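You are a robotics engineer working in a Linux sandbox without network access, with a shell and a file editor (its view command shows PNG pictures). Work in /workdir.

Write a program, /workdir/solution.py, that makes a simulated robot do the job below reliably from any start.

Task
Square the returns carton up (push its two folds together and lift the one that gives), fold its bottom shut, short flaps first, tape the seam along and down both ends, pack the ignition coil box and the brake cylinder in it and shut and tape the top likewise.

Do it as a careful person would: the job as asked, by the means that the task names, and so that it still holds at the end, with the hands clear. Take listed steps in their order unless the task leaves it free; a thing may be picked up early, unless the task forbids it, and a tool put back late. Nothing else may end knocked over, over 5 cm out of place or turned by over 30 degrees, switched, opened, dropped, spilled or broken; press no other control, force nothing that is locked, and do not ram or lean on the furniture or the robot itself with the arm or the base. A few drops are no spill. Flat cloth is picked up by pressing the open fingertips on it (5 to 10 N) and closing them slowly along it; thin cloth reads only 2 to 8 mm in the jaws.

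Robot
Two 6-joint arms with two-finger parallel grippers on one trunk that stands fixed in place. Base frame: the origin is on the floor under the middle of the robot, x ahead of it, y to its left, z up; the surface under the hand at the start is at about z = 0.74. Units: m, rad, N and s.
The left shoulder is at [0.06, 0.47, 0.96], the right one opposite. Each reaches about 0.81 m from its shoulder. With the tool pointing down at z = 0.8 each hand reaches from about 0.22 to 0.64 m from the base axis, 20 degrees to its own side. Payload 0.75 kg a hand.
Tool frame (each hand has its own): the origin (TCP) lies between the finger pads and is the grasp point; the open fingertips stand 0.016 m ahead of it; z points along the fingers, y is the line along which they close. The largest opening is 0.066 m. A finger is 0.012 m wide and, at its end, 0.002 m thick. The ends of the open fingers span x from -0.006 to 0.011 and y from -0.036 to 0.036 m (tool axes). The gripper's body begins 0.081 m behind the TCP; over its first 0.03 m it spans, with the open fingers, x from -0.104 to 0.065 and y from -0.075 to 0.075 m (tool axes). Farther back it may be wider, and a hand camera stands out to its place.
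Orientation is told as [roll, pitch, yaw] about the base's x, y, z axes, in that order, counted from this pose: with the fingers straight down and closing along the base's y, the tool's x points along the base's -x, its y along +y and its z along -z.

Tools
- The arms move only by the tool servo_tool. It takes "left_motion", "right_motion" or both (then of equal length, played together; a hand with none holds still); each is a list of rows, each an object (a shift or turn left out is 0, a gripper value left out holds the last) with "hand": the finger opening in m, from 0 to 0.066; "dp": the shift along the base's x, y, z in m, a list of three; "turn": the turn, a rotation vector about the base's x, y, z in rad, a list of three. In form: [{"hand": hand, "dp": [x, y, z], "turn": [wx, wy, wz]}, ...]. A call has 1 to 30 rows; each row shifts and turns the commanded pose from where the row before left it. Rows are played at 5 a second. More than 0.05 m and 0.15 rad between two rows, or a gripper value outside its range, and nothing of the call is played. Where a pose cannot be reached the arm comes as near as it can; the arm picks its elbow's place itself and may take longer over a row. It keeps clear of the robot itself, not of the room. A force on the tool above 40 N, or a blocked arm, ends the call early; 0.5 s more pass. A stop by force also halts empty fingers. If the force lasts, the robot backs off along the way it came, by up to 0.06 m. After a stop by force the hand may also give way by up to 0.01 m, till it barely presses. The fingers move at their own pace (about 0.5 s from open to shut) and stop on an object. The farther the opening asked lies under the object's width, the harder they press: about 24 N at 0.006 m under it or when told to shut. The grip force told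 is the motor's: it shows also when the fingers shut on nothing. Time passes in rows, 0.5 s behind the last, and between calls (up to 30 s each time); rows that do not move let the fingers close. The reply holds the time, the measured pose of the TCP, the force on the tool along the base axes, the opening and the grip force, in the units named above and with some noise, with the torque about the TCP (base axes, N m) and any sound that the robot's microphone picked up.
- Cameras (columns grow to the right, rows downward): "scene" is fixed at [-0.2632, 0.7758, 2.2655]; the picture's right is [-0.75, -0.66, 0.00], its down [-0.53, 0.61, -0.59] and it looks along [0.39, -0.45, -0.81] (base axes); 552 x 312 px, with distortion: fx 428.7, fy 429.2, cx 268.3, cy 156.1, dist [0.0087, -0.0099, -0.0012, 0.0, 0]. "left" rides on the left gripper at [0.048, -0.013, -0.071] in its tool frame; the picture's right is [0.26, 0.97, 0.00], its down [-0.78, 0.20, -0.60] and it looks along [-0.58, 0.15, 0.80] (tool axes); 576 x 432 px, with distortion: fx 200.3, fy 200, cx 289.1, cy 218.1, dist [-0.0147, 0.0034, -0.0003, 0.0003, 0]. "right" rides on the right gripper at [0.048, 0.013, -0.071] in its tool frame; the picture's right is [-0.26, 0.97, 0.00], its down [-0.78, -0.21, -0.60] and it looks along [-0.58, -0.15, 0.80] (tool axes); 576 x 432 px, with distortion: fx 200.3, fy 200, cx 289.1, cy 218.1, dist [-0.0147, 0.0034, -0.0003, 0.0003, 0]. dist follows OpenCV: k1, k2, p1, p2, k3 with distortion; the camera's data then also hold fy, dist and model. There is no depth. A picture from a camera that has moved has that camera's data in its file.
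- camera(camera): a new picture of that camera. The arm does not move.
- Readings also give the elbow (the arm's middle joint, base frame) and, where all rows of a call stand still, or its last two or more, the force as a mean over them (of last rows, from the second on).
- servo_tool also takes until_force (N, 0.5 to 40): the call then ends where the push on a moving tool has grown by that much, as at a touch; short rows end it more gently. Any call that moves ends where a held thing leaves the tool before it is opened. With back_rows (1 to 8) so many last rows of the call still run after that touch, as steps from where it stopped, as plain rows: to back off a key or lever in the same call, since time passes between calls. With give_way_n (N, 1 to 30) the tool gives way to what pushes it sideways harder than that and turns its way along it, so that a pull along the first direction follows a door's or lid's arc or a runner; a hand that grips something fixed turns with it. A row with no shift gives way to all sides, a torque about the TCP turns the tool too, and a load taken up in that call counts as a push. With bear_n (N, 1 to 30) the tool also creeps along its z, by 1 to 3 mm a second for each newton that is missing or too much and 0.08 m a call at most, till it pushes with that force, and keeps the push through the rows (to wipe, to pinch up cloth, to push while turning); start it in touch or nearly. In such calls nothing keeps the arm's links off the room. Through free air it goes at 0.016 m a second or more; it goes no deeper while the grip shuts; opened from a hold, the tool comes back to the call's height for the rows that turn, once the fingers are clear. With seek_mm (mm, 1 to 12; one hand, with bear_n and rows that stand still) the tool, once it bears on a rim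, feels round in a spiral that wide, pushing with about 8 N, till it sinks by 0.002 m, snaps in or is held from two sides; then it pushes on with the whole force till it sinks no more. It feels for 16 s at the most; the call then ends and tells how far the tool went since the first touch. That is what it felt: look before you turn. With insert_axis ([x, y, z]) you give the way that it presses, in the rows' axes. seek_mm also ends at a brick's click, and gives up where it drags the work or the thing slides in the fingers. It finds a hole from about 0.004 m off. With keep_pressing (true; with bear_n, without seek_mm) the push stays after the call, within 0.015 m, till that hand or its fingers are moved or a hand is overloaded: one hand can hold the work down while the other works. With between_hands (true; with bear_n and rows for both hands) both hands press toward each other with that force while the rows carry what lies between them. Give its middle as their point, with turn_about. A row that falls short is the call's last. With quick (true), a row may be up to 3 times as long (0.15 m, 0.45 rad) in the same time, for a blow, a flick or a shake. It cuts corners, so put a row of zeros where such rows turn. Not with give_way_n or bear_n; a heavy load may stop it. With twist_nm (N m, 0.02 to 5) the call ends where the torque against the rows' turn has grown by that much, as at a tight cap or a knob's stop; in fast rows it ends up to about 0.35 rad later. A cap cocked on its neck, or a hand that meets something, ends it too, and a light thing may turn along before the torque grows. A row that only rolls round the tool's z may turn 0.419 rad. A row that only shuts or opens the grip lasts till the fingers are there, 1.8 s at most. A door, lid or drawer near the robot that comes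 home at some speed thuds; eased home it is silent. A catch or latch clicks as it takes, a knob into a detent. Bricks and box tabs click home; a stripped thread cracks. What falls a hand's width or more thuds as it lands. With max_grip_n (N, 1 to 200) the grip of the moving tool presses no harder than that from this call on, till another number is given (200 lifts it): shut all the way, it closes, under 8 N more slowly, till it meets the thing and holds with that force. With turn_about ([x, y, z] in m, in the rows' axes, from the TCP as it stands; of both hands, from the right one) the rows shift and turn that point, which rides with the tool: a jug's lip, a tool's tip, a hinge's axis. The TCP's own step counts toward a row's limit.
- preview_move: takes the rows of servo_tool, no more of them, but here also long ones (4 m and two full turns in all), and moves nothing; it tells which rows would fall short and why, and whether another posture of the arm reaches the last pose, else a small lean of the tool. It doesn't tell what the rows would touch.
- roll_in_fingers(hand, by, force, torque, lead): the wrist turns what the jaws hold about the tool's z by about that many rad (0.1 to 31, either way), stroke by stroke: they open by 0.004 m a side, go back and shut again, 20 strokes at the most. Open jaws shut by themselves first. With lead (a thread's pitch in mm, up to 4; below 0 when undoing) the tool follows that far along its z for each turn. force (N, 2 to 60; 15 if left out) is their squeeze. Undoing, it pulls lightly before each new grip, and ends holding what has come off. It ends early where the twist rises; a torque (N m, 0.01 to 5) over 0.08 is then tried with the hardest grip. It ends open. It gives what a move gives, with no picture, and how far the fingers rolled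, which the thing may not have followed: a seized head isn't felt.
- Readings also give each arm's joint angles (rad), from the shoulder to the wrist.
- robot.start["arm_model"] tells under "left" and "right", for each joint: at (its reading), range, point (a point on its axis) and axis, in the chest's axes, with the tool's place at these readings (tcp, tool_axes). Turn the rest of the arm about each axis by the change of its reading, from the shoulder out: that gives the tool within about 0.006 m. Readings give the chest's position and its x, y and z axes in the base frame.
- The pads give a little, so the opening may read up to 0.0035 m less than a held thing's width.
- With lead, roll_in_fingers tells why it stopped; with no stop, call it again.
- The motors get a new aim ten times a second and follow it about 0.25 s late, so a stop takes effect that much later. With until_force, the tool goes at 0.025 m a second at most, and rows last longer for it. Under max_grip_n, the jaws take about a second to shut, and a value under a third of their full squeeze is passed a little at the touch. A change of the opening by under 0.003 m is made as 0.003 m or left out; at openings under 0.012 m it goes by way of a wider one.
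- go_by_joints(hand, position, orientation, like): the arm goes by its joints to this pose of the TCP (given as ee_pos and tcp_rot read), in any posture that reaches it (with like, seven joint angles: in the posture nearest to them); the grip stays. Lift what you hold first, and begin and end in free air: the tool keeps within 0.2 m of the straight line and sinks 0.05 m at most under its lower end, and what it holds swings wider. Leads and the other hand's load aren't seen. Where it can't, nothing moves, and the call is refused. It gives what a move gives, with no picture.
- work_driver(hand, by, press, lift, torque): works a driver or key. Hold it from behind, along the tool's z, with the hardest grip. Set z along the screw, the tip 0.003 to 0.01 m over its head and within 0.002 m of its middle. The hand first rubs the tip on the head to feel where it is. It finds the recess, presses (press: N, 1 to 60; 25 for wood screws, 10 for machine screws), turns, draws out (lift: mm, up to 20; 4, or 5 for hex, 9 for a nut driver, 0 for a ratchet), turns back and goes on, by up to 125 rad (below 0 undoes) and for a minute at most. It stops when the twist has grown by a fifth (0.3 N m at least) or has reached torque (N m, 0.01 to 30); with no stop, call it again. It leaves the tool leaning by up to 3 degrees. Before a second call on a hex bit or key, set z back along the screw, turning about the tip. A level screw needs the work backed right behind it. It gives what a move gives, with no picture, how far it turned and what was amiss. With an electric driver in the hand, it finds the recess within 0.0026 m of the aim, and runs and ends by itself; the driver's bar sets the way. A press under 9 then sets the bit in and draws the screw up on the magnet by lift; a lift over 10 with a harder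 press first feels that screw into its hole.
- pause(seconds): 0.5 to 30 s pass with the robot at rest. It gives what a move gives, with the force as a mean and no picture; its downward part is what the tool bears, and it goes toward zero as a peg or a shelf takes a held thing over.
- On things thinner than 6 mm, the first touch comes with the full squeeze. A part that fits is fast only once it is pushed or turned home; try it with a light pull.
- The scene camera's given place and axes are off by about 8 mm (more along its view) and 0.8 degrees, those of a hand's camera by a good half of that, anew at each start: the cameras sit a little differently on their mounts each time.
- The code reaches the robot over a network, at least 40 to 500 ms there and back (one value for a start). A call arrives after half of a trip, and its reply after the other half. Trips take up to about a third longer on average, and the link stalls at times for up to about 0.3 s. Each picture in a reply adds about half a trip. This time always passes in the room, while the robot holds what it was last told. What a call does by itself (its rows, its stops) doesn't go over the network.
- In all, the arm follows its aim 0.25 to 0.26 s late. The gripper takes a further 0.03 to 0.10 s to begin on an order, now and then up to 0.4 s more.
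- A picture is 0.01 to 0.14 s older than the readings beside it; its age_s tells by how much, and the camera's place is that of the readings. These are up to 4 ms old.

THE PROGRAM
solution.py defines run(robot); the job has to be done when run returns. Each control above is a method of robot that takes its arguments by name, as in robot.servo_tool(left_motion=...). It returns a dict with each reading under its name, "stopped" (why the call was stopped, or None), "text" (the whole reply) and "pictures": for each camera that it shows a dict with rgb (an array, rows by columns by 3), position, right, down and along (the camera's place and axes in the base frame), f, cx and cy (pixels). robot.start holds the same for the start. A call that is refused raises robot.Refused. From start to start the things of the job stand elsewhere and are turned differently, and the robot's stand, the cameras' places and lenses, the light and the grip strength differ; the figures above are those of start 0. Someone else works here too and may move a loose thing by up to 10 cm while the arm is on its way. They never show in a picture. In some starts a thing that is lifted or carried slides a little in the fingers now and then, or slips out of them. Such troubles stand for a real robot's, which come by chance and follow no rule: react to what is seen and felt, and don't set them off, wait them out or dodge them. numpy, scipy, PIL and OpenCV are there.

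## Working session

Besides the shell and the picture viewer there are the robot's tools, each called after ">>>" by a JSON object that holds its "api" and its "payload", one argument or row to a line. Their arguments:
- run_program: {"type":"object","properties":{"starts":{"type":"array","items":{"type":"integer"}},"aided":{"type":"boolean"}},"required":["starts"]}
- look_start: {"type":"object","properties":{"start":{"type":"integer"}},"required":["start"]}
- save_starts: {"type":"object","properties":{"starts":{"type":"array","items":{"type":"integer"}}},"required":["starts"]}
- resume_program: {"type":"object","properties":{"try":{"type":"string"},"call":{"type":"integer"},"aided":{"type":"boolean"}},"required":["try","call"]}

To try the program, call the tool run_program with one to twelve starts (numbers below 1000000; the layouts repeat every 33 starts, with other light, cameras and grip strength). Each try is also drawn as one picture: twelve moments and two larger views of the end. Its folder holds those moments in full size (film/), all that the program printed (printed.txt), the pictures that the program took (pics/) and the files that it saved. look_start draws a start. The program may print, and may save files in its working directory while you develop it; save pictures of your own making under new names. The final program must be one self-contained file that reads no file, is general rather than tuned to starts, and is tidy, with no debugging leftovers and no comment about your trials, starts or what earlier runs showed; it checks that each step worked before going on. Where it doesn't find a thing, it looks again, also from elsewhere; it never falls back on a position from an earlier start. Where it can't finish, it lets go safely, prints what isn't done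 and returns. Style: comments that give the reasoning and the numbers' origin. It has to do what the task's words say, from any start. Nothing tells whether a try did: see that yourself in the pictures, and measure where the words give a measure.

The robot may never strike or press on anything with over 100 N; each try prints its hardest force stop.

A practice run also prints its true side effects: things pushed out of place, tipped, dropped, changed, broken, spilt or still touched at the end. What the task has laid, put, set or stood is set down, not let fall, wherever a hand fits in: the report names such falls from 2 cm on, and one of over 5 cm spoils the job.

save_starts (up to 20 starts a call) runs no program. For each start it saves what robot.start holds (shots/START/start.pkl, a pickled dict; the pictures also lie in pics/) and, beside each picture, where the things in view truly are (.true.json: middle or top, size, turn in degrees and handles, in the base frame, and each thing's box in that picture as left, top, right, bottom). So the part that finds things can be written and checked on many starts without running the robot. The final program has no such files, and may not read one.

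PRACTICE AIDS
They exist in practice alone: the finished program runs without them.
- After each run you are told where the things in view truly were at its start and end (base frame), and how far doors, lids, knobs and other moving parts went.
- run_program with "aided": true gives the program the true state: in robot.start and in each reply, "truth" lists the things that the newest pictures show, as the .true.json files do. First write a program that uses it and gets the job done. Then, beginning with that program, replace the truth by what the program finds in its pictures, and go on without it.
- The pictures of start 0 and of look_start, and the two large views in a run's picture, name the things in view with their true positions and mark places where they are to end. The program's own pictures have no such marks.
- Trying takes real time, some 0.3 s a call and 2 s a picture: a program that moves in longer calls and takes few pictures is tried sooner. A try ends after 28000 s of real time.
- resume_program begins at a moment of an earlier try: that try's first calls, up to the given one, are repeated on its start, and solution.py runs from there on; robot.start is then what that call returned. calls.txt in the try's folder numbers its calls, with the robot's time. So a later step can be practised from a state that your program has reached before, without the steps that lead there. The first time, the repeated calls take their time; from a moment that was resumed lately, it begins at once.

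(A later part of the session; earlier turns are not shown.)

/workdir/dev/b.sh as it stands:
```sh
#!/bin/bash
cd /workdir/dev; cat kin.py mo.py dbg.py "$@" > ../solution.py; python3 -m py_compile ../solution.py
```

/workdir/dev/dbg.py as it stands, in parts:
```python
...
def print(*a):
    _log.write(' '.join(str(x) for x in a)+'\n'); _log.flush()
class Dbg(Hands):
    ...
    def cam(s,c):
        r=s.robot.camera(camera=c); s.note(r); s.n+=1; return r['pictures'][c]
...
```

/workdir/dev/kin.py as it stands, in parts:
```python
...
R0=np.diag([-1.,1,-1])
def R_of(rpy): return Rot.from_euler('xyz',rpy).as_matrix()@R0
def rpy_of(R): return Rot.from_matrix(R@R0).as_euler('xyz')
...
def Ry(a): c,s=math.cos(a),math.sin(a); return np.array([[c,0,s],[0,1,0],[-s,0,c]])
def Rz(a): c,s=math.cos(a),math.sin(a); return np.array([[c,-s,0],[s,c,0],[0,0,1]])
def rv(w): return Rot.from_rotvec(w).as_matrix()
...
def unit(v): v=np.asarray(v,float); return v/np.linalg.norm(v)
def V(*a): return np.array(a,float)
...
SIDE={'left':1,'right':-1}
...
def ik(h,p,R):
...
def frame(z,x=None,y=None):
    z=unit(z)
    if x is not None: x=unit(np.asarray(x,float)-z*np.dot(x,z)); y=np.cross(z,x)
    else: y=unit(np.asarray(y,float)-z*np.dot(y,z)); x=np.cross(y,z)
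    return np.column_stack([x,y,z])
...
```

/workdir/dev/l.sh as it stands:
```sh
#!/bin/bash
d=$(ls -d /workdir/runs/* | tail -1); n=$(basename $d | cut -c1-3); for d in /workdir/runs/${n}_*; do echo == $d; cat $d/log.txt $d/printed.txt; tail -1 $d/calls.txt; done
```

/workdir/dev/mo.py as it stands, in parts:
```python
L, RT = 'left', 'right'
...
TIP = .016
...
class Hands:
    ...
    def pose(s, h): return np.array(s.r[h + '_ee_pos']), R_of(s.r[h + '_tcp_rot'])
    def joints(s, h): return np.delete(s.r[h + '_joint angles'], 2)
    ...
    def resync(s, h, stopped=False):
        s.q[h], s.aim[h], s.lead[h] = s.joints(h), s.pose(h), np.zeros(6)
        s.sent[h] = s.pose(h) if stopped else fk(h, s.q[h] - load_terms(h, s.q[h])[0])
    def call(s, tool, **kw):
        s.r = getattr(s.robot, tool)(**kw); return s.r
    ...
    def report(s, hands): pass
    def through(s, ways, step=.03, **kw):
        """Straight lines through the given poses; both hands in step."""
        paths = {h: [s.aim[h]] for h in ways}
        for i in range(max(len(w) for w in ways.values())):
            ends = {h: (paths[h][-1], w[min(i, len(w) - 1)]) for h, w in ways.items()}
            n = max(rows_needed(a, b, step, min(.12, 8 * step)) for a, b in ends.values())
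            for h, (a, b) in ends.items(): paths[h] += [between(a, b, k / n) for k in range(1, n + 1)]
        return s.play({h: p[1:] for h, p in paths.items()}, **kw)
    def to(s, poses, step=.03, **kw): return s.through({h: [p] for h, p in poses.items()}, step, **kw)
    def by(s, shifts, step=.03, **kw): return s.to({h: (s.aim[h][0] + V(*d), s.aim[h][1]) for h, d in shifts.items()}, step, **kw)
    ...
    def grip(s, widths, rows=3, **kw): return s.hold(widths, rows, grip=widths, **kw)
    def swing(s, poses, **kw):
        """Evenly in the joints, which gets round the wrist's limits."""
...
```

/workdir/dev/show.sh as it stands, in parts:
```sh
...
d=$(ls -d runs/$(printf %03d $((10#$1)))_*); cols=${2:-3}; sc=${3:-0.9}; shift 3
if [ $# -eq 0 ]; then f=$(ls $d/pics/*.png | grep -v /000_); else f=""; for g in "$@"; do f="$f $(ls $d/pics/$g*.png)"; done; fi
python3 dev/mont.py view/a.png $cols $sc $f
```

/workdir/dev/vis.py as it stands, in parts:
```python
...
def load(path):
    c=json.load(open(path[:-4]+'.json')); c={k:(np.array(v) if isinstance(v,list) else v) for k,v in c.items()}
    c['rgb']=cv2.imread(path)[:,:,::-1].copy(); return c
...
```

>>> {"api": "resume_program", "payload": {
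  "try": "031_start0",
  "call": 100,
  "aided": true
}}

```text
start 0: the program ran to its end; ended at 198 s after 27 calls; force stops 0; side effects: returns back bottom is still touched; picture: runs/039_start0/film.png
truly, at the start (base frame, m): returns carton middle [0.352, -0.065, 0.742], turned -90.0 degrees; ignition coil box middle [0.461, 0.373, 0.767], turned -166.0 degrees; returns carton inside top [0.307, -0.065, 0.828], turned -90.0 degrees; brake cylinder middle [0.409, 0.245, 0.763], turned 80.0 degrees; returns carton left wall middle [0.352, -0.03, 0.749], turned to 2.0 degrees (shut 90.0, open 0.0); returns carton left bottom flap middle [0.262, -0.03, 0.749], turned to 0.0 degrees (shut 90.0, open 0.0); returns carton front bottom flap middle [0.258, -0.065, 0.742], turned to 0.0 degrees (shut 90.0, open 0.0); returns carton left top flap middle [0.442, -0.03, 0.749], turned to 0.0 degrees (shut 90.0, open 0.0); returns carton front top flap middle [0.446, -0.065, 0.742], turned to 0.0 degrees (shut 90.0, open 0.0); returns carton back wall middle [0.352, -0.235, 0.752], turned to 178.0 degrees (shut 90.0, open 0.0); returns carton back bottom flap middle [0.258, -0.235, 0.752], turned to 0.0 degrees (shut 90.0, open 0.0); returns carton back top flap middle [0.446, -0.235, 0.752], turned to 0.0 degrees (shut 90.0, open 0.0); carton leaflet middle [0.682, -0.15, 0.873], turned -90.0 degrees
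truly, at the end (base frame, m): returns carton middle [0.264, 0.023, 0.877], turned -94.0 degrees; ignition coil box middle [0.461, 0.373, 0.767], turned -166.0 degrees; returns carton inside top [0.35, 0.016, 0.921], turned -94.0 degrees; brake cylinder middle [0.409, 0.245, 0.763], turned 80.0 degrees; returns carton right bottom flap middle [0.346, -0.066, 0.924], turned to 89.1 degrees (shut 90.0, open 0.0); returns carton front bottom flap middle [0.241, 0.025, 0.964], turned to -32.5 degrees (shut 90.0, open 0.0); returns carton right wall middle [0.341, -0.108, 0.876], turned to 87.7 degrees (shut 90.0, open 0.0); returns carton back bottom flap middle [0.398, 0.006, 0.948], turned to 61.6 degrees (shut 90.0, open 0.0); returns carton left bottom flap middle [0.354, 0.092, 0.926], turned to 86.9 degrees (shut 90.0, open 0.0); returns carton back wall middle [0.436, 0.003, 0.877], turned to 92.3 degrees (shut 90.0, open 0.0); returns carton right top flap middle [0.341, -0.108, 0.787], turned to -0.0 degrees (shut 90.0, open 0.0); returns carton left wall middle [0.359, 0.135, 0.877], turned to 87.7 degrees (shut 90.0, open 0.0); returns carton back top flap middle [0.436, 0.003, 0.783], turned to 0.7 degrees (shut 90.0, open 0.0); returns carton front top flap middle [0.264, 0.023, 0.783], turned to 0.3 degrees (shut 90.0, open 0.0); returns carton left top flap middle [0.359, 0.135, 0.787], turned to 0.0 degrees (shut 90.0, open 0.0); carton leaflet middle [0.682, -0.15, 0.873], turned -90.0 degrees
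truly, parts that move: returns carton left wall turns from 90 (shut) to 0 (open) degrees: 2 at the start, 2 to 89.4 on the way, 87.7 at the end; returns carton left bottom flap turns from 90 (shut) to 0 (open) degrees: 0 at the start, 0 to 91.3 on the way, 86.9 at the end; returns carton front bottom flap turns from 90 (shut) to 0 (open) degrees: 0 at the start, -62.5 to 0 on the way, -32.5 at the end; returns carton left top flap turns from 90 (shut) to 0 (open) degrees: 0 at the start, 0 to 0 on the way, 0 at the end; returns carton front top flap turns from 90 (shut) to 0 (open) degrees: 0 at the start, 0 to 4 on the way, 0.3 at the end; returns carton back wall turns from 90 (shut) to 0 (open) degrees: 178 at the start, 90.6 to 178 on the way, 92.3 at the end; returns carton back bottom flap turns from 90 (shut) to 0 (open) degrees: 0 at the start, -1.7 to 61.6 on the way, 61.6 at the end; returns carton back top flap turns from 90 (shut) to 0 (open) degrees: 0 at the start, 0 to 0.7 on the way, 0.7 at the end
```

```bash
cd /workdir && dev/l.sh; ls runs | tail -1; ls runs/$(ls runs | tail -1)/pics | grep png
```

```text
== /workdir/runs/039_start0
#2 t167 R(421,-174,1028) e2,0,6 r1 F0,1,2 w40 L(279,22,1086) e1,2,7 r1 F-4,7,-4 w0 c[.339,.009,.921] y-2 W89.2 b:l73,r70,f0,b-1 t:l0,r0,f2,b0
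#3 t168 R(419,-137,1009) e-2,1,4 r0 F-6,-3,1 w40 c[.339,.009,.921] y-2 W89.2 b:l73,r70,f0,b-1 t:l0,r0,f2,b0
#4 t170 R(423,-93,985) e1,0,0 r0 F-6,-4,0 w40 c[.339,.009,.921] y-2 W89.2 b:l73,r70,f0,b-1 t:l0,r0,f2,b0
#5 t171 R(424,-92,985) e1,0,0 r0 F-6,-5,0 w3 c[.347,.011,.921] y-3 W88.7 b:l73,r70,f0,b0 t:l0,r0,f1,b0
#8 t172 L(273,21,1013) e0,1,4 r0 F1,0,4 w0 c[.347,.012,.921] y-3 W88.7 b:l73,r70,f0,b0 t:l0,r0,f1,b0
#9 t174 L(263,22,1009) e7,1,8 r1 F7,-6,4 w0 c[.346,.012,.921] y-3 W89 b:l73,r70,f-6,b0 t:l0,r0,f2,b0
#10 t175 L(239,22,1006) e13,0,11 r2 F8,-7,5 w0 c[.34,.014,.921] y-2 W89.2 b:l73,r70,f-18,b-1 t:l0,r0,f4,b0
#11 t176 L(216,22,989) e14,-1,15 r2 F7,-6,6 w0 c[.339,.014,.922] y-2 W89.3 b:l73,r70,f-37,b-1 t:l0,r0,f4,b0
#12 t177 L(206,22,966) e12,-1,11 r2 F5,-1,10 w0 c[.339,.014,.922] y-2 W89.3 b:l73,r70,f-61,b-2 t:l0,r0,f4,b0
#13 t180 L(206,22,965) e12,-1,10 r2 F4,-2,7 w0 c[.339,.014,.922] y-2 W89.4 b:l73,r70,f-62,b-2 t:l0,r0,f4,b0
#14 t182 L(225,21,1071) e0,-1,3 r0 F0,-1,-5 w0 c[.346,.013,.922] y-3 W88.9 b:l73,r70,f-32,b-1 t:l0,r0,f1,b0
#16 t186 L(323,-10,1035) e0,1,2 r0 F-5,8,-2 w66 c[.347,.013,.922] y-3 W88.9 b:l73,r70,f-32,b-1 t:l0,r0,f1,b0
#17 t187 L(324,-12,966) e0,0,3 r0 F1,0,3 w66 c[.347,.013,.922] y-3 W88.9 b:l73,r70,f-32,b-1 t:l0,r0,f1,b0
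#18 t189 L(324,-13,925) e0,-2,4 r1 F0,-3,5 w65 c[.348,.017,.922] y-3 W87.9 b:l91,r92,f-32,b0 t:l0,r0,f1,b0
#21 t191 R(405,-90,983) e2,1,2 r2 F9,5,0 w3 c[.348,.016,.921] y-4 W87.7 b:l91,r93,f-32,b15 t:l0,r0,f1,b0
#22 t192 R(386,-88,975) e0,3,4 r2 F5,5,0 w3 c[.348,.016,.921] y-4 W87.7 b:l91,r93,f-32,b34 t:l0,r0,f1,b0
#23 t194 R(374,-87,964) e-2,4,4 r2 F-1,1,6 w3 c[.35,.016,.921] y-4 W87.7 b:l91,r93,f-32,b50 t:l0,r0,f0,b1
#24 t195 R(366,-86,955) e-5,4,3 r2 F2,4,5 w3 c[.35,.016,.921] y-4 W87.7 b:l91,r93,f-32,b61 t:l0,r0,f0,b1
#26 t198 L(287,28,1030) e-2,-1,-2 r0 F0,-1,-4 w66 c[.35,.016,.921] y-4 W87.7 b:l87,r89,f-32,b62 t:l0,r0,f0,b1
127 197.5 s camera
039_start0
126_scene.png
127_scene.png
132_scene.png
133_right.png
142_scene.png
146_scene.png
147_left.png
152_scene.png
154_scene.png
```

```bash
cd /workdir && cat > dev/crop.py <<'EOF'
import sys,glob,cv2,numpy as np
# crop.py run cols [prefix..]: scene pictures are cropped and enlarged to the wrist cameras' size
d=sorted(glob.glob('/workdir/runs/%03d_*'%int(sys.argv[1].split(':')[0])))
d=d[int(sys.argv[1].split(':')[1])] if ':' in sys.argv[1] else d[0]
cols=int(sys.argv[2]); pre=sys.argv[3:]
fs=[f for p in pre for f in sorted(glob.glob(d+'/pics/%s*.png'%p))] if pre else [f for f in sorted(glob.glob(d+'/pics/*.png')) if '/000_' not in f]
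ims=[]
for f in fs:
    a=cv2.imread(f)
    if 'scene' in f: a=a[60:240,180:420]
    a=cv2.resize(a,(480,360),interpolation=cv2.INTER_CUBIC if 'scene' in f else cv2.INTER_AREA)
    cv2.putText(a,f.split('/')[-1][:-4],(4,14),0,.5,(0,255,255),1); ims.append(a)
while len(ims)%cols: ims.append(np.zeros_like(ims[0]))
cv2.imwrite('/workdir/view/a.png',np.vstack([np.hstack(ims[i:i+cols]) for i in range(0,len(ims),cols)]))
EOF
python3 dev/crop.py 39 3 132 133 146 147 152 154
```

```text
(no output)
```

View /workdir/view/a.png

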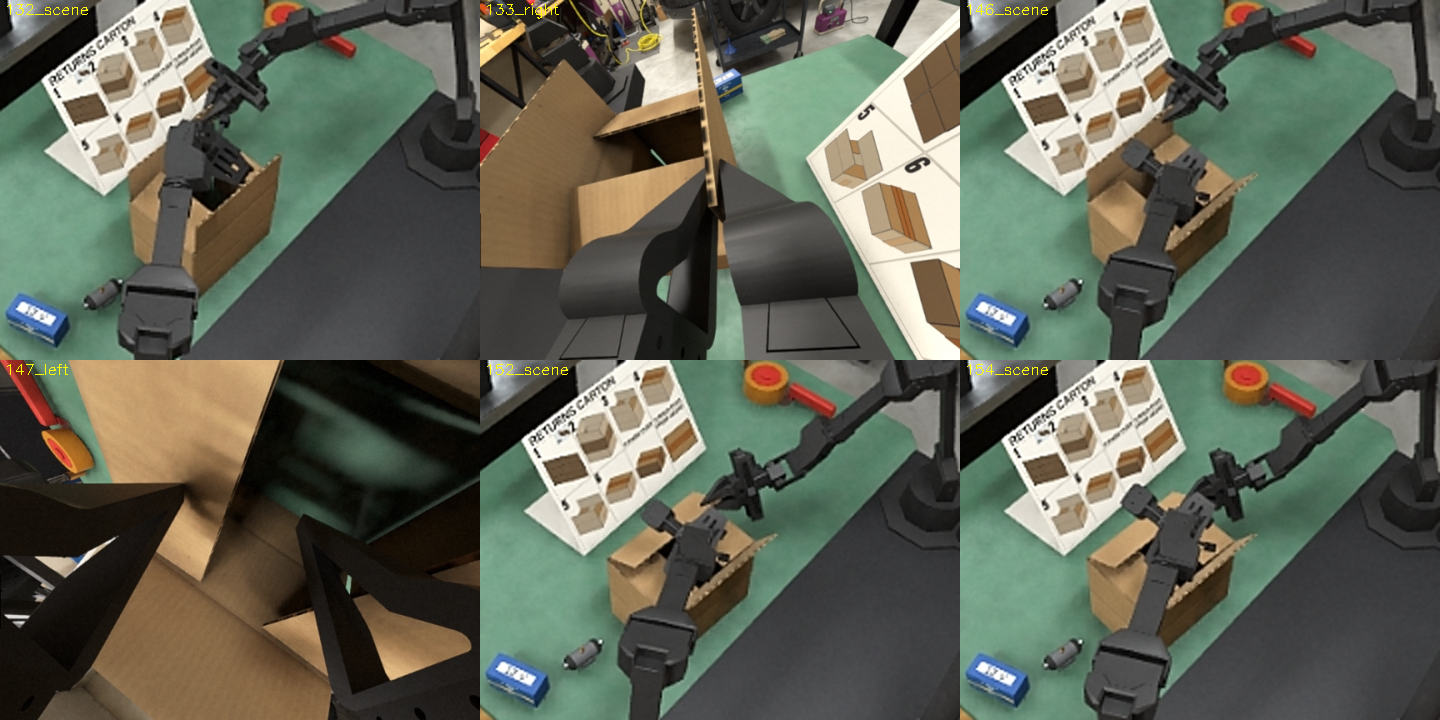

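```bash
cd /workdir
cat dev/t8.py; cat > dev/a.py <<'EOF'
import json,glob
for s in range(33):
    o=None
    for f in glob.glob(f'../shots/{s}/pics/*.true.json'):
        for t in json.load(open(f))['things']:
            if 'gun' in t['name']: o=(f.split('_')[-1][:5],t['centre'],t['yaw'],t['handles'])
    T={t['name']:t for t in json.load(open(f'../shots/{s}/pics/000_scene.true.json'))['things']}
    g=lambda n:(T[n]['centre'][:2],T[n]['yaw']) if n in T else None
    print(s,o,g('returns carton'),g('carton leaflet'))
EOF
cd dev && python3 a.py
```

```text
TIP=.016
def gun(b,pr=True):
    g=b.T['red tape gun']; p,R=b.pose(Rr); c=np.array(g['centre']); h=np.array(g['handles'][0])
    d=R.T@unit(c-h); al=math.atan2(d[0],d[2])
    if pr: print('   gun',g['yaw'],g['tilt'],'H',R.T@(h-p),'alpha %.1f'%np.degrees(al),'inpl %.1f'%np.degrees(abs(np.arcsin(d[1]))-.1808),b.r['right_grasp_force'],b.r['right_width'],{k:v for k,v in g.items() if k not in('name','centre','size','yaw','tilt','handles','box')})
    return al
def run(robot):
    b=Bot(robot)
    H=V(.472,-.642,.769); R=R_of([0,0,np.pi])
    b.goj(Rr,H+V(0,0,.12),R,1); b.grip(Rr,.05); b.cam(Rr); gun(b)
    b.by(Rr,(0,0,-.08)); b.by(Rr,(0,0,-.06),step=.004,until_force=7); z=b.pose(Rr)[0][2]
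    b.by(Rr,(0,0,.02)); b.settle(Rr,V(H[0],H[1],z+.018))
    b.grip(Rr,0); b.grip(Rr,0); gun(b)
    for i in range(5): b.by(Rr,(0.01,0,.06),step=.01); gun(b)
    b.cam(Rr)
    b.line(Rr,V(.42,-.55,1.06),R_of([0,0,np.pi])); 
    b.line(Rr,V(.40,-.5,1.06),R_of([0,0,np.pi*1.5])); gun(b)
    b.line(Rr,V(.40,-.45,1.06),R_of([0,0,np.pi*2.0]))
    b.line(Rr,V(.38,-.4,1.06),R_of([0,0,np.pi*2.5]))
    b.line(Rr,V(.36,-.2,1.06),R_of([0,0,np.pi*3.0])); gun(b); print(b.q(Rr)); b.cam(Rr)
    b.joint(L,V(.36,.01,.85),frame(V(0,-1,-1),x=V(0,1,-1)),hand={L:.03})
    b.by(L,(0,0,-.06)); b.by(L,(0,0,-.06),step=.004,until_force=7); b.by(L,(0,0,-.004))
    b.line(Rr,V(.36,-.2,1.03),Rx(np.radians(30))@R); gun(b); b.cam(L); b.cam('scene'); b.cam(Rr)
0 None ([0.352, -0.065], -90.0) ([0.682, -0.15], -90.0)
1 None ([0.323, -0.015], -65.0) ([0.687, -0.186], -98.0)
2 None None ([0.65, -0.244], -77.0)
3 None None ([0.726, -0.273], -89.0)
4 None None None
5 None ([0.324, -0.128], -95.0) ([0.695, -0.247], -90.0)
6 None ([0.292, -0.022], -81.0) ([0.623, -0.199], -101.0)
7 None None None
8 None ([0.339, -0.084], -86.0) ([0.719, -0.267], -98.0)
9 None None ([0.718, -0.198], -88.0)
10 None ([0.304, -0.039], -72.0) ([0.646, -0.019], -87.0)
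11 None None None
12 None ([0.333, -0.089], -99.0) ([0.65, -0.08], -89.0)
13 None ([0.32, -0.142], -67.0) ([0.601, -0.096], -72.0)
14 None ([0.429, -0.169], -68.0) None
15 None None ([0.755, -0.288], -73.0)
16 None ([0.256, -0.053], -85.0) ([0.566, -0.284], -97.0)
17 None None None
18 None None ([0.734, -0.072], -93.0)
19 None ([0.302, -0.115], -90.0) ([0.632, -0.2], -90.0)
20 None ([0.359, -0.067], -90.0) ([0.694, -0.216], -105.0)
21 None ([0.347, -0.184], -66.0) ([0.656, -0.17], -83.0)
22 None ([0.402, -0.115], -90.0) None
23 None ([0.426, -0.123], -108.0) ([0.741, -0.206], -92.0)
24 None ([0.343, 0.031], -94.0) ([0.659, 0.013], -101.0)
25 None None ([0.671, -0.309], -101.0)
26 None None ([0.632, -0.3], -90.0)
27 None None ([0.622, -0.1], -85.0)
28 None None None
29 None None None
30 None ([0.302, -0.215], -90.0) ([0.632, -0.3], -90.0)
31 None ([0.346, -0.167], -73.0) None
32 None None ([0.658, -0.208], -88.0)
```

```bash
cd /workdir && cat > dev/lib.py <<'EOF'
d=np.radians
B={}
def box(b):
    B['c']=np.array(b.T['inside']['top'])+V(0,0,.003); B['R']=Rz(d(b.T['inside']['yaw']+90))
def W(tip,R): R=B['R']@R; return B['c']+B['R']@tip-R[:,2]*TIP,R
def fork(a,dl=65,r=.05,ins=.035,back=0,dz=0):
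    u=V(-np.sin(d(a)),0,np.cos(d(a))); z=-(u*np.cos(d(dl))+V(0,-1,0)*np.sin(d(dl)))
    return W(V(.087,-.119+ins,.004+dz)+u*r-z*back,frame(z,x=u))
def poke(h,s,a,r,y=0,e=55,off=.004,lead=0):
    a=d(a)
    return W(V(s*(.087-r*np.sin(a)+off*np.cos(a)-lead),y,.004+r*np.cos(a)+off*np.sin(a)),frame(V(0,-SIDE[h]*np.cos(d(e)),-np.sin(d(e))),x=Z))
def gun(b,tag=''):
    if 'red tape gun' not in b.seen: print('   gun unseen'); return
    g=b.T['red tape gun']; p,R=b.pose(RT); c=np.array(g['centre']); h=np.array(g['handles'][0])
    e=R.T@unit(c-h)
    print('   gun',tag,'H',np.round(R.T@(h-p),3),'alpha %.1f'%np.degrees(math.atan2(e[0],e[2])),'inpl %.1f'%np.degrees(abs(np.arcsin(e[1]))-.1808),g['foot_top_z'],b.r['right_torque'],np.round(b.joints(RT),1))
def gpose(c,m,th,lat=0):
    th=d(th); gx=-(np.cos(th)*m+np.sin(th)*Z); gy=-np.sin(th)*m+np.cos(th)*Z
    R=rv(m*lat)@frame(gx,y=-gy)
    return c-R@V(.004,.035,.234),R
def goj(b,h,pose,sign=1):
    q=[q for q in ik(h,*pose) if q[4]*sign>0][0]
    b.call('go_by_joints',hand=h,position=pose[0].tolist(),orientation=rpy_of(pose[1]).tolist(),like=np.insert(q,2,0).tolist()); b.resync(h); b.report([h])
EOF
cat > dev/t26.py <<'EOF'
def run(robot):
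    b=Dbg(robot); b.cam('scene'); box(b)
    b.swing({L:poke(L,-1,-50,.14,.04,lead=.033)},free=True)
    b.to({L:poke(L,-1,-50,.075,.04,lead=.033)},step=.015)
    for a0,a1 in [(-50,-20),(-20,10),(10,40),(40,65)]:
        b.through({L:[poke(L,-1,a,.07,.04,lead=.033) for a in np.linspace(a0,a1,5)[1:]]})
    b.cam('scene'); b.cam(L)
    R=poke(L,-1,0,0)[1]
    b.to({L:W(V(0,.04,.03),B['R'].T@R)},step=.006)
    b.grip({RT:.012})
    b.to({RT:fork(65,back=.06)},step=.01); b.to({RT:fork(65,back=.13)})
    b.grip({L:.045})
    for z in (.02,.01,.002,-.004): b.to({L:W(V(0,.04,z),B['R'].T@R)},step=.005)
    b.cam('scene'); b.cam(L); b.cam(RT)
    H=V(.472,-.642,.769); R=R_of([0,0,np.pi])
    b.swing({RT:(V(.42,-.45,1.02),R0)})
    b.swing({RT:(H+V(0,0,.14),R)},grip={RT:.05},free=True); b.cam(RT); gun(b)
    b.to({RT:(H+V(0,0,.03),R)},free=True); b.by({RT:(0,0,-.06)},step=.004,until_force=7); z=b.pose(RT)[0][2]
    b.to({RT:(V(H[0],H[1],z+.018),R)},step=.01); b.grip({RT:0},5); gun(b)
    b.by({RT:(.04,0,.32)},step=.012); gun(b)
    p=V(.40,-.45,1.08)
    b.to({RT:(p,R)}); b.swing({RT:(p,R0)}); gun(b); b.cam(RT)
EOF
dev/b.sh lib.py t26.py
```

```text
(no output)
```

>>> {"api": "resume_program", "payload": {
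  "try": "039_start0",
  "call": 127,
  "aided": true
}}

```text
start 0: the program crashed; ended at 245 s after 29 calls; force stops 0; side effects: returns gun is still touched; picture: runs/040_start0/film.png
truly, at the start (base frame, m): returns carton middle [0.352, -0.065, 0.742], turned -90.0 degrees; ignition coil box middle [0.461, 0.373, 0.767], turned -166.0 degrees; returns carton inside top [0.307, -0.065, 0.828], turned -90.0 degrees; brake cylinder middle [0.409, 0.245, 0.763], turned 80.0 degrees; returns carton left wall middle [0.352, -0.03, 0.749], turned to 2.0 degrees (shut 90.0, open 0.0); returns carton left bottom flap middle [0.262, -0.03, 0.749], turned to 0.0 degrees (shut 90.0, open 0.0); returns carton front bottom flap middle [0.258, -0.065, 0.742], turned to 0.0 degrees (shut 90.0, open 0.0); returns carton left top flap middle [0.442, -0.03, 0.749], turned to 0.0 degrees (shut 90.0, open 0.0); returns carton front top flap middle [0.446, -0.065, 0.742], turned to 0.0 degrees (shut 90.0, open 0.0); returns carton back wall middle [0.352, -0.235, 0.752], turned to 178.0 degrees (shut 90.0, open 0.0); returns carton back bottom flap middle [0.258, -0.235, 0.752], turned to 0.0 degrees (shut 90.0, open 0.0); returns carton back top flap middle [0.446, -0.235, 0.752], turned to 0.0 degrees (shut 90.0, open 0.0); carton leaflet middle [0.682, -0.15, 0.873], turned -90.0 degrees
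truly, at the end (base frame, m): returns carton middle [0.34, -0.313, 0.742], turned -48.0 degrees; ignition coil box middle [0.461, 0.373, 0.767], turned -166.0 degrees; brake cylinder middle [0.409, 0.245, 0.763], turned 80.0 degrees; red tape gun middle [0.553, -0.627, 1.005], turned 2.0 degrees; returns carton left top flap middle [0.325, -0.163, 0.829], turned to -1.0 degrees (shut 90.0, open 0.0); returns carton back top flap middle [0.411, -0.252, 0.915], turned to 0.9 degrees (shut 90.0, open 0.0); returns carton left wall middle [0.259, -0.224, 0.829], turned to 88.9 degrees (shut 90.0, open 0.0); returns carton right wall middle [0.423, -0.404, 0.829], turned to 88.9 degrees (shut 90.0, open 0.0); returns carton front top flap middle [0.409, -0.249, 0.743], turned to 1.1 degrees (shut 90.0, open 0.0); returns carton back wall middle [0.342, -0.315, 0.915], turned to 91.1 degrees (shut 90.0, open 0.0); returns carton right bottom flap middle [0.35, -0.416, 0.829], turned to 68.6 degrees (shut 90.0, open 0.0); returns carton left bottom flap middle [0.243, -0.294, 0.828], turned to 73.7 degrees (shut 90.0, open 0.0); returns carton back bottom flap middle [0.273, -0.378, 0.92], turned to -6.7 degrees (shut 90.0, open 0.0); carton leaflet middle [0.682, -0.15, 0.873], turned -90.0 degrees; returns carton right top flap middle [0.489, -0.343, 0.828], turned to 0.0 degrees (shut 90.0, open 0.0)
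truly, parts that move: returns carton left wall turns from 90 (shut) to 0 (open) degrees: 2 at the start, 2 to 89.4 on the way, 88.9 at the end; returns carton left bottom flap turns from 90 (shut) to 0 (open) degrees: 0 at the start, 0 to 91.3 on the way, 73.7 at the end; returns carton front bottom flap turns from 90 (shut) to 0 (open) degrees: 0 at the start, -62.5 to 35.7 on the way, 4.5 at the end; returns carton left top flap turns from 90 (shut) to 0 (open) degrees: 0 at the start, -1 to 0 on the way, -1 at the end; returns carton front top flap turns from 90 (shut) to 0 (open) degrees: 0 at the start, 0 to 4 on the way, 1.1 at the end; returns carton back wall turns from 90 (shut) to 0 (open) degrees: 178 at the start, 90.6 to 178 on the way, 91.1 at the end; returns carton back bottom flap turns from 90 (shut) to 0 (open) degrees: 0 at the start, -6.7 to 62.8 on the way, -6.7 at the end; returns carton back top flap turns from 90 (shut) to 0 (open) degrees: 0 at the start, 0 to 3.6 on the way, 0.9 at the end
Traceback (most recent call last):
  File "solution.py", line 219, in run
    b.to({RT:(p,R)}); b.swing({RT:(p,R0)}); gun(b); b.cam(RT)
    ~~~~^^^^^^^^^^^^
  File "solution.py", line 125, in to
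    def to(s, poses, step=.03, **kw): return s.through({h: [p] for h, p in poses.items()}, step, **kw)
                                             ~~~~~~~~~^^^^^^^^^^^^^^^^^^^^^^^^^^^^^^^^^^^^^^^^^^^^^^^^
  File "solution.py", line 124, in through
    return s.play({h: p[1:] for h, p in paths.items()}, **kw)
           ~~~~~~^^^^^^^^^^^^^^^^^^^^^^^^^^^^^^^^^^^^^^^^^^^^
  File "solution.py", line 86, in play
    q1 = solve(h, pose, q)
  File "solution.py", line 59, in solve
    if not qs: raise Unreachable('%s hand at %s' % (h, np.round(pose[0], 3)))
               ^^^^^^^^^^^^^^^^^^^^^^^^^^^^^^^^^^^^^^^^^^^^^^^^^^^^^^^^^^^^^^
<run_path>.Unreachable: right hand at [ 0.428 -0.498  1.084]
```

```bash
cd /workdir && dev/l.sh; python3 dev/crop.py 40 4
```

```text
== /workdir/runs/040_start0
#2 t201 L(190,75,1038) e0,-1,10 r1 F3,-7,2 w66 c[.35,.016,.921] y-4 W87.7 b:l87,r89,f-32,b62 t:l0,r0,f0,b1
#3 t203 L(237,75,988) e-2,2,2 r0 F-3,5,-1 w66 c[.35,.016,.921] y-4 W87.7 b:l87,r89,f-32,b62 t:l0,r0,f0,b1
#4 t204 L(269,71,1007) e-3,0,2 r0 F-5,5,-3 w66 c[.354,.015,.922] y-5 W87.7 b:l87,r89,f-22,b63 t:l0,r0,f0,b2
#5 t206 L(302,66,1014) e-6,-3,3 r0 F-7,5,-1 w66 c[.361,.012,.923] y-6 W87.7 b:l87,r89,f-4,b63 t:l0,r0,f0,b4
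#6 t207 L(336,62,1002) e-6,-3,5 r0 F-8,6,0 w66 c[.368,.009,.921] y-9 W88.1 b:l87,r89,f15,b62 t:l0,r0,f0,b2
#7 t208 L(353,58,984) e-8,-6,10 r1 F-6,5,6 w66 c[.369,.008,.921] y-10 W88.5 b:l88,r89,f36,b63 t:l0,r0,f0,b2
#10 t210 L(349,60,979) e-5,-5,12 r1 F5,-5,6 w66 c[.369,.008,.921] y-10 W88.6 b:l88,r89,f35,b63 t:l0,r0,f0,b2
#11 t211 R(376,-94,953) e9,-8,-1 r2 F-1,-1,2 w13 c[.369,.008,.921] y-10 W88.6 b:l88,r89,f35,b59 t:l0,r0,f0,b2
#12 t212 R(357,-142,958) e5,-5,-5 r1 F6,4,-2 w13 c[.372,-.031,.921] y-30 W88.8 b:l86,r88,f6,b49 t:l0,r0,f1,b1
#13 t214 R(325,-204,968) e4,-5,-7 r1 F5,1,1 w13 c[.337,-.092,.924] y-29 W88.2 b:l85,r88,f6,b42 t:l0,r0,f1,b1
  NOTE ['stopped in row 1 (right hand): the held thing left the tool; the commanded pose is now the measured one']
#14 t216 L(352,64,976) e0,0,0 r0 F2,-2,1 w45 c[.338,-.092,.924] y-29 W88 b:l85,r89,f5,b43 t:l0,r0,f0,b1
#15 t217 L(355,64,967) e1,-1,9 r1 F1,-1,3 w45 c[.338,-.092,.925] y-29 W88 b:l85,r89,f5,b43 t:l0,r0,f0,b1
#16 t218 L(355,64,956) e1,-1,9 r1 F1,-1,4 w45 c[.338,-.092,.925] y-29 W88 b:l85,r89,f5,b43 t:l0,r0,f0,b1
#17 t219 L(355,65,949) e1,0,10 r1 F0,-2,3 w45 c[.338,-.092,.925] y-29 W88 b:l85,r89,f5,b43 t:l0,r0,f0,b1
#18 t220 L(355,65,943) e1,0,10 r1 F1,0,4 w45 c[.338,-.092,.925] y-29 W88 b:l85,r89,f5,b43 t:l0,r0,f0,b1
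#22 t226 R(425,-457,1012) e5,-7,-8 r1 F-7,0,-2 w13 W88.9 b:l74,r69,f4,b-7 t:l-1,r0,f1,b1
#23 t232 R(477,-649,900) e5,-7,-9 r1 F-8,3,0 w50 W88.9 b:l74,r69,f4,b-7 t:l-1,r0,f1,b1
   gun  H [-0.002 -0.006  0.131] alpha 91.3 inpl 0.2 [0.74, 0.798] [-0.05, 0.01, 0.02] [-0.4  0.4  1.5 -0.   1.2  2.7]
#25 t233 R(473,-644,798) e1,-2,-1 r0 F1,-1,3 w50 W88.9 b:l74,r69,f4,b-7 t:l-1,r0,f1,b1
  NOTE ["stopped in row 13 (right hand): the force on the tool changed by as much as was asked; the commanded pose now lies on the row's line, as far along as the tool got"]
#26 t236 R(472,-643,757) e0,0,0 r0 F1,1,3 w49 W88.9 b:l74,r69,f4,b-7 t:l-1,r0,f1,b1
#27 t238 R(476,-644,783) e4,-2,7 r1 F8,-3,-5 w50 W88.9 b:l74,r69,f4,b-7 t:l-1,r0,f1,b1
#28 t239 R(475,-642,783) e3,0,8 r1 F4,-3,0 w22 W88.9 b:l74,r69,f4,b-7 t:l-1,r0,f1,b1
   gun  H [-0.003  0.003  0.014] alpha 89.3 inpl 0.4 [0.74, 0.798] [-0.28, -0.1, 0.1] [-0.4  0.6  1.7 -0.   0.9  2.7]
#29 t245 R(516,-644,1099) e4,-2,4 r1 F-14,5,-13 w22 W88.9 b:l74,r69,b-7 t:l-1,r0,f1,b1
   gun  H [-0.005  0.002  0.011] alpha 26.6 inpl 1.4 [0.854, 1.155] [-0.18, 0.08, -0.03] [-0.4  0.6  0.6 -0.   2.   2.8]
Traceback (most recent call last):
  File "solution.py", line 219, in run
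    b.to({RT:(p,R)}); b.swing({RT:(p,R0)}); gun(b); b.cam(RT)
    ~~~~^^^^^^^^^^^^
  File "solution.py", line 125, in to
    def to(s, poses, step=.03, **kw): return s.through({h: [p] for h, p in poses.items()}, step, **kw)
                                             ~~~~~~~~~^^^^^^^^^^^^^^^^^^^^^^^^^^^^^^^^^^^^^^^^^^^^^^^^
  File "solution.py", line 124, in through
    return s.play({h: p[1:] for h, p in paths.items()}, **kw)
           ~~~~~~^^^^^^^^^^^^^^^^^^^^^^^^^^^^^^^^^^^^^^^^^^^^
  File "solution.py", line 86, in play
    q1 = solve(h, pose, q)
  File "solution.py", line 59, in solve
    if not qs: raise Unreachable('%s hand at %s' % (h, np.round(pose[0], 3)))
               ^^^^^^^^^^^^^^^^^^^^^^^^^^^^^^^^^^^^^^^^^^^^^^^^^^^^^^^^^^^^^^
<run_path>.Unreachable: right hand at [ 0.428 -0.498  1.084]
156 245.3 s servo_tool
```

View /workdir/view/a.png

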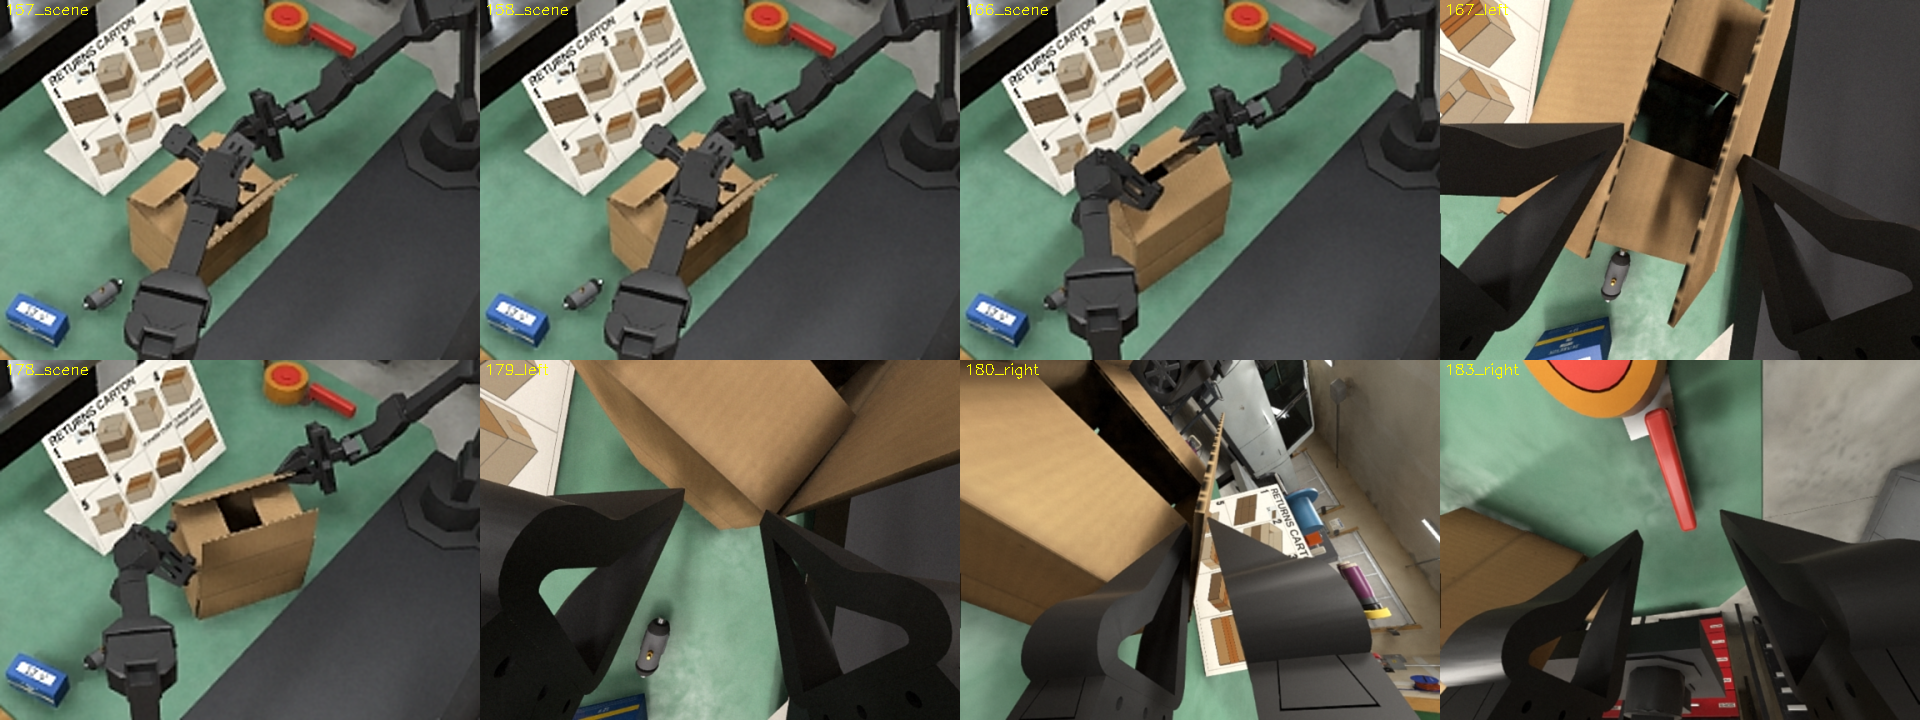

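```bash
cd /workdir && cat > dev/t26.py <<'EOF'
def run(robot):
    b=Dbg(robot); b.cam('scene'); box(b)
    R=frame(V(0,-np.cos(d(55)),-np.sin(d(55))),x=Z); y=-.025
    def P(x,z): return W(V(x+.033,y,z),R)
    b.swing({L:P(-.15,.12)},free=True)
    b.through({RT:[fork(a) for a in (68,72)]})
    b.to({L:P(-.15,.05)},step=.015)
    for x in (-.1,-.07,-.045,-.025): b.to({L:P(x,.045)},step=.008)
    b.cam('scene'); b.cam(L)
    b.to({L:P(-.03,.035)},step=.005);b.to({L:P(-.033,.022)},step=.005)
    b.to({RT:fork(62)},grip={RT:.02},step=.002)
    b.to({RT:fork(62,back=.03)},step=.008);b.to({RT:fork(62,back=.06)},step=.008); b.to({RT:fork(62,back=.13)})
    for z in (.01,.002,-.004): b.to({L:P(-.033,z)},step=.005)
    b.cam('scene'); b.cam(L); b.cam(RT)
    H=V(.472,-.642,.769); R=R_of([0,0,np.pi])
    b.swing({RT:(V(.42,-.45,1.02),R0)})
    b.swing({RT:(H+V(0,0,.14),R)},grip={RT:.05},free=True); b.cam(RT); gun(b)
    b.to({RT:(H+V(0,0,.03),R)},free=True); b.by({RT:(0,0,-.06)},step=.004,until_force=7); z=b.pose(RT)[0][2]
    b.to({RT:(V(H[0],H[1],z+.012),R)},step=.01); b.grip({RT:0},5); gun(b)
    b.by({RT:(.02,0,.30)},step=.012); gun(b)
    b.to({RT:(b.aim[RT][0]+V(-.03,0,0),Ry(-d(24))@R)}); gun(b)
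    p=V(.40,-.45,1.08)
    b.swing({RT:(p,R0)}); gun(b); b.cam(RT)
EOF
dev/b.sh lib.py t26.py
```

```text
(no output)
```

>>> {"api": "resume_program", "payload": {
  "try": "039_start0",
  "call": 127,
  "aided": true
}}

```text
start 0: the program ran to its end; ended at 254 s after 33 calls; force stops 0; side effects: returns front bottom is still touched; returns gun is still touched; picture: runs/041_start0/film.png
truly, at the start (base frame, m): returns carton middle [0.352, -0.065, 0.742], turned -90.0 degrees; ignition coil box middle [0.461, 0.373, 0.767], turned -166.0 degrees; returns carton inside top [0.307, -0.065, 0.828], turned -90.0 degrees; brake cylinder middle [0.409, 0.245, 0.763], turned 80.0 degrees; returns carton left wall middle [0.352, -0.03, 0.749], turned to 2.0 degrees (shut 90.0, open 0.0); returns carton left bottom flap middle [0.262, -0.03, 0.749], turned to 0.0 degrees (shut 90.0, open 0.0); returns carton front bottom flap middle [0.258, -0.065, 0.742], turned to 0.0 degrees (shut 90.0, open 0.0); returns carton left top flap middle [0.442, -0.03, 0.749], turned to 0.0 degrees (shut 90.0, open 0.0); returns carton front top flap middle [0.446, -0.065, 0.742], turned to 0.0 degrees (shut 90.0, open 0.0); returns carton back wall middle [0.352, -0.235, 0.752], turned to 178.0 degrees (shut 90.0, open 0.0); returns carton back bottom flap middle [0.258, -0.235, 0.752], turned to 0.0 degrees (shut 90.0, open 0.0); returns carton back top flap middle [0.446, -0.235, 0.752], turned to 0.0 degrees (shut 90.0, open 0.0); carton leaflet middle [0.682, -0.15, 0.873], turned -90.0 degrees
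truly, at the end (base frame, m): returns carton middle [0.331, 0.023, 0.876], turned -97.0 degrees; ignition coil box middle [0.461, 0.373, 0.767], turned -166.0 degrees; brake cylinder middle [0.409, 0.245, 0.763], turned 80.0 degrees; returns carton front bottom flap middle [0.326, 0.024, 0.97], turned to -6.9 degrees (shut 90.0, open 0.0); returns carton right bottom flap middle [0.409, -0.069, 0.924], turned to 88.7 degrees (shut 90.0, open 0.0); returns carton back bottom flap middle [0.475, 0.0, 0.96], turned to 40.9 degrees (shut 90.0, open 0.0); returns carton left bottom flap middle [0.425, 0.088, 0.928], turned to 84.0 degrees (shut 90.0, open 0.0); red tape gun middle [0.403, -0.464, 0.985], turned 38.0 degrees; returns carton right wall middle [0.403, -0.111, 0.876], turned to 87.8 degrees (shut 90.0, open 0.0); returns carton back wall middle [0.503, -0.004, 0.876], turned to 92.2 degrees (shut 90.0, open 0.0); returns carton left wall middle [0.431, 0.131, 0.876], turned to 87.8 degrees (shut 90.0, open 0.0); returns carton front top flap middle [0.329, 0.023, 0.783], turned to -2.2 degrees (shut 90.0, open 0.0); returns carton right top flap middle [0.402, -0.111, 0.787], turned to -0.0 degrees (shut 90.0, open 0.0); returns carton back top flap middle [0.501, -0.003, 0.783], turned to 1.6 degrees (shut 90.0, open 0.0); returns carton left top flap middle [0.431, 0.131, 0.787], turned to 0.0 degrees (shut 90.0, open 0.0); carton leaflet middle [0.682, -0.15, 0.873], turned -90.0 degrees
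truly, parts that move: returns carton left wall turns from 90 (shut) to 0 (open) degrees: 2 at the start, 2 to 88.7 on the way, 87.8 at the end; returns carton left bottom flap turns from 90 (shut) to 0 (open) degrees: 0 at the start, 0 to 88.5 on the way, 84 at the end; returns carton front bottom flap turns from 90 (shut) to 0 (open) degrees: 0 at the start, -32.5 to 7.2 on the way, -6.9 at the end; returns carton left top flap turns from 90 (shut) to 0 (open) degrees: 0 at the start, 0 to 0 on the way, 0 at the end; returns carton front top flap turns from 90 (shut) to 0 (open) degrees: 0 at the start, -6.1 to 0.3 on the way, -2.2 at the end; returns carton back wall turns from 90 (shut) to 0 (open) degrees: 178 at the start, 91.3 to 178 on the way, 92.2 at the end; returns carton back bottom flap turns from 90 (shut) to 0 (open) degrees: 0 at the start, 0 to 73.9 on the way, 40.9 at the end; returns carton back top flap turns from 90 (shut) to 0 (open) degrees: 0 at the start, 0 to 10.1 on the way, 1.6 at the end
```

```bash
cd /workdir && dev/l.sh; python3 dev/crop.py 41 4
```

```text
== /workdir/runs/041_start0
#2 t201 L(232,8,1066) e0,-1,9 r1 F0,-1,-4 w66 c[.35,.016,.921] y-4 W87.7 b:l87,r89,f-32,b62 t:l0,r0,f0,b1
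#3 t202 R(376,-85,944) e0,0,-1 r1 F0,1,8 w3 c[.368,.018,.921] y-7 W87.7 b:l88,r89,f-32,b72 t:l0,r0,f0,b8
#4 t204 L(232,8,992) e0,-1,5 r0 F0,-1,4 w66 c[.368,.018,.921] y-7 W87.7 b:l88,r89,f-32,b72 t:l0,r0,f0,b8
#5 t206 L(278,2,986) e-4,-3,4 r0 F-6,6,0 w66 c[.368,.018,.921] y-7 W87.7 b:l88,r89,f-23,b72 t:l0,r0,f0,b8
#6 t207 L(303,-2,987) e-9,-5,5 r1 F-8,6,-1 w66 c[.372,.016,.923] y-8 W87.7 b:l88,r89,f-9,b73 t:l0,r0,f0,b8
#7 t209 L(318,-7,987) e-18,-8,5 r2 F-10,7,0 w66 c[.378,.013,.924] y-8 W87.8 b:l88,r89,f1,b74 t:l0,r0,f0,b9
#8 t210 L(328,-15,986) e-28,-15,4 r4 F-13,10,0 w66 c[.383,.007,.924] y-9 W88.6 b:l88,r89,f6,b74 t:l0,r0,f0,b9
#11 t211 L(328,-14,983) e-24,-14,11 r4 F0,-6,7 w66 c[.383,.007,.921] y-8 W88.2 b:l88,r89,f7,b73 t:l0,r0,f0,b10
#12 t212 L(326,-15,976) e-23,-15,17 r4 F-5,2,15 w66 c[.382,.007,.921] y-8 W88.1 b:l88,r89,f6,b73 t:l0,r0,f0,b9
#13 t215 R(389,-94,949) e9,-9,-6 r2 F1,-1,-5 w20 c[.386,.008,.921] y-7 W87.8 b:l87,r89,f4,b62 t:l0,r0,f-1,b6
#14 t217 R(374,-117,956) e7,-6,-4 r1 F6,5,-3 w20 c[.394,.008,.921] y-8 W87.7 b:l87,r89,f0,b64 t:l0,r0,f-1,b2
#15 t218 R(358,-142,958) e4,-5,-9 r1 F5,5,-4 w20 c[.411,.015,.921] y-7 W87.7 b:l84,r89,f-4,b42 t:l0,r0,f-1,b2
#16 t219 R(329,-204,971) e5,-5,-10 r1 F5,3,-4 w20 c[.411,.015,.921] y-7 W87.7 b:l84,r89,f-4,b42 t:l0,r0,f-1,b2
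#17 t220 L(349,-3,961) e0,-3,14 r1 F2,0,15 w66 W87.7 b:l84,r89,f-5,b42 t:l0,r0,f-2,b2
#18 t221 L(350,-4,962) e2,-4,22 r2 F2,0,21 w66 W87.7 b:l84,r89,f-6,b42 t:l0,r0,f-4,b2
#19 t222 L(352,-5,962) e4,-5,29 r3 F4,1,26 w66 W87.7 b:l84,r89,f-7,b42 t:l0,r0,f-6,b3
#23 t228 R(423,-454,1011) e3,-4,-9 r1 F-8,0,-4 w20 c[.418,.013,.921] y-7 W87.7 b:l84,r89,f-7,b41 t:l0,r0,f-6,b3
#24 t233 R(475,-649,901) e3,-7,-8 r1 F-7,2,0 w50 c[.418,.013,.921] y-7 W87.7 b:l84,r89,f-7,b41 t:l0,r0,f-6,b3
   gun  H [-0.001 -0.007  0.132] alpha 90.6 inpl -0.8 [0.74, 0.798] [0.02, 0.17, 0.03] [-0.4  0.4  1.5  0.   1.2  2.7]
#26 t235 R(473,-645,798) e1,-3,-1 r1 F0,0,3 w50 W87.7 b:l84,r89,f-7,b41 t:l0,r0,f-6,b3
  NOTE ["stopped in row 13 (right hand): the force on the tool changed by as much as was asked; the commanded pose now lies on the row's line, as far along as the tool got"]
#27 t238 R(472,-642,757) e0,0,0 r0 F-1,0,5 w49 W87.8 b:l84,r89,f-7,b41 t:l0,r0,f-6,b2
#28 t239 R(475,-645,776) e3,-3,7 r1 F6,-3,-5 w50 W87.8 b:l84,r89,f-7,b41 t:l0,r0,f-5,b2
#29 t241 R(475,-644,777) e3,-2,8 r1 F6,-2,-1 w22 W87.8 b:l84,r89,f-7,b41 t:l0,r0,f-4,b2
   gun  H [-0.003  0.004  0.008] alpha 89.1 inpl 1.3 [0.74, 0.798] [-0.25, -0.04, 0.11] [-0.4  0.6  1.7  0.   0.8  2.7]
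#30 t247 R(496,-643,1072) e4,-1,3 r1 F-11,5,-10 w22 W87.8 b:l84,r89,f-7,b41 t:l0,r0,f-3,b2
   gun  H [0.003 0.002 0.005] alpha 21.0 inpl 1.4 [0.826, 1.135] [-0.18, 0.06, -0.01] [-0.4  0.4  1.  -0.   1.8  2.8]
#31 t248 R(465,-646,1070) e3,-4,1 r1 F8,-4,0 w22 W87.8 b:l84,r89,f-7,b41 t:l0,r0,f-2,b2
   gun  H [0.008 0.003 0.003] alpha -1.9 inpl 0.5 [0.83, 1.137] [-0.07, 0.32, 0.03] [-0.5  0.   1.6  0.2  1.2  2.6]
#32 t254 R(405,-452,1085) e5,-2,5 r1 F3,0,-7 w22 W87.8 b:l84,r89,f-7,b41 t:l0,r0,f-2,b2
   gun  H [0.006 0.001 0.006] alpha -4.4 inpl -2.1 [0.828, 1.143] [0.15, -0.18, 0.02] [ 0.  -0.   1.5  0.   1.7  0.1]
160 254.1 s camera
```

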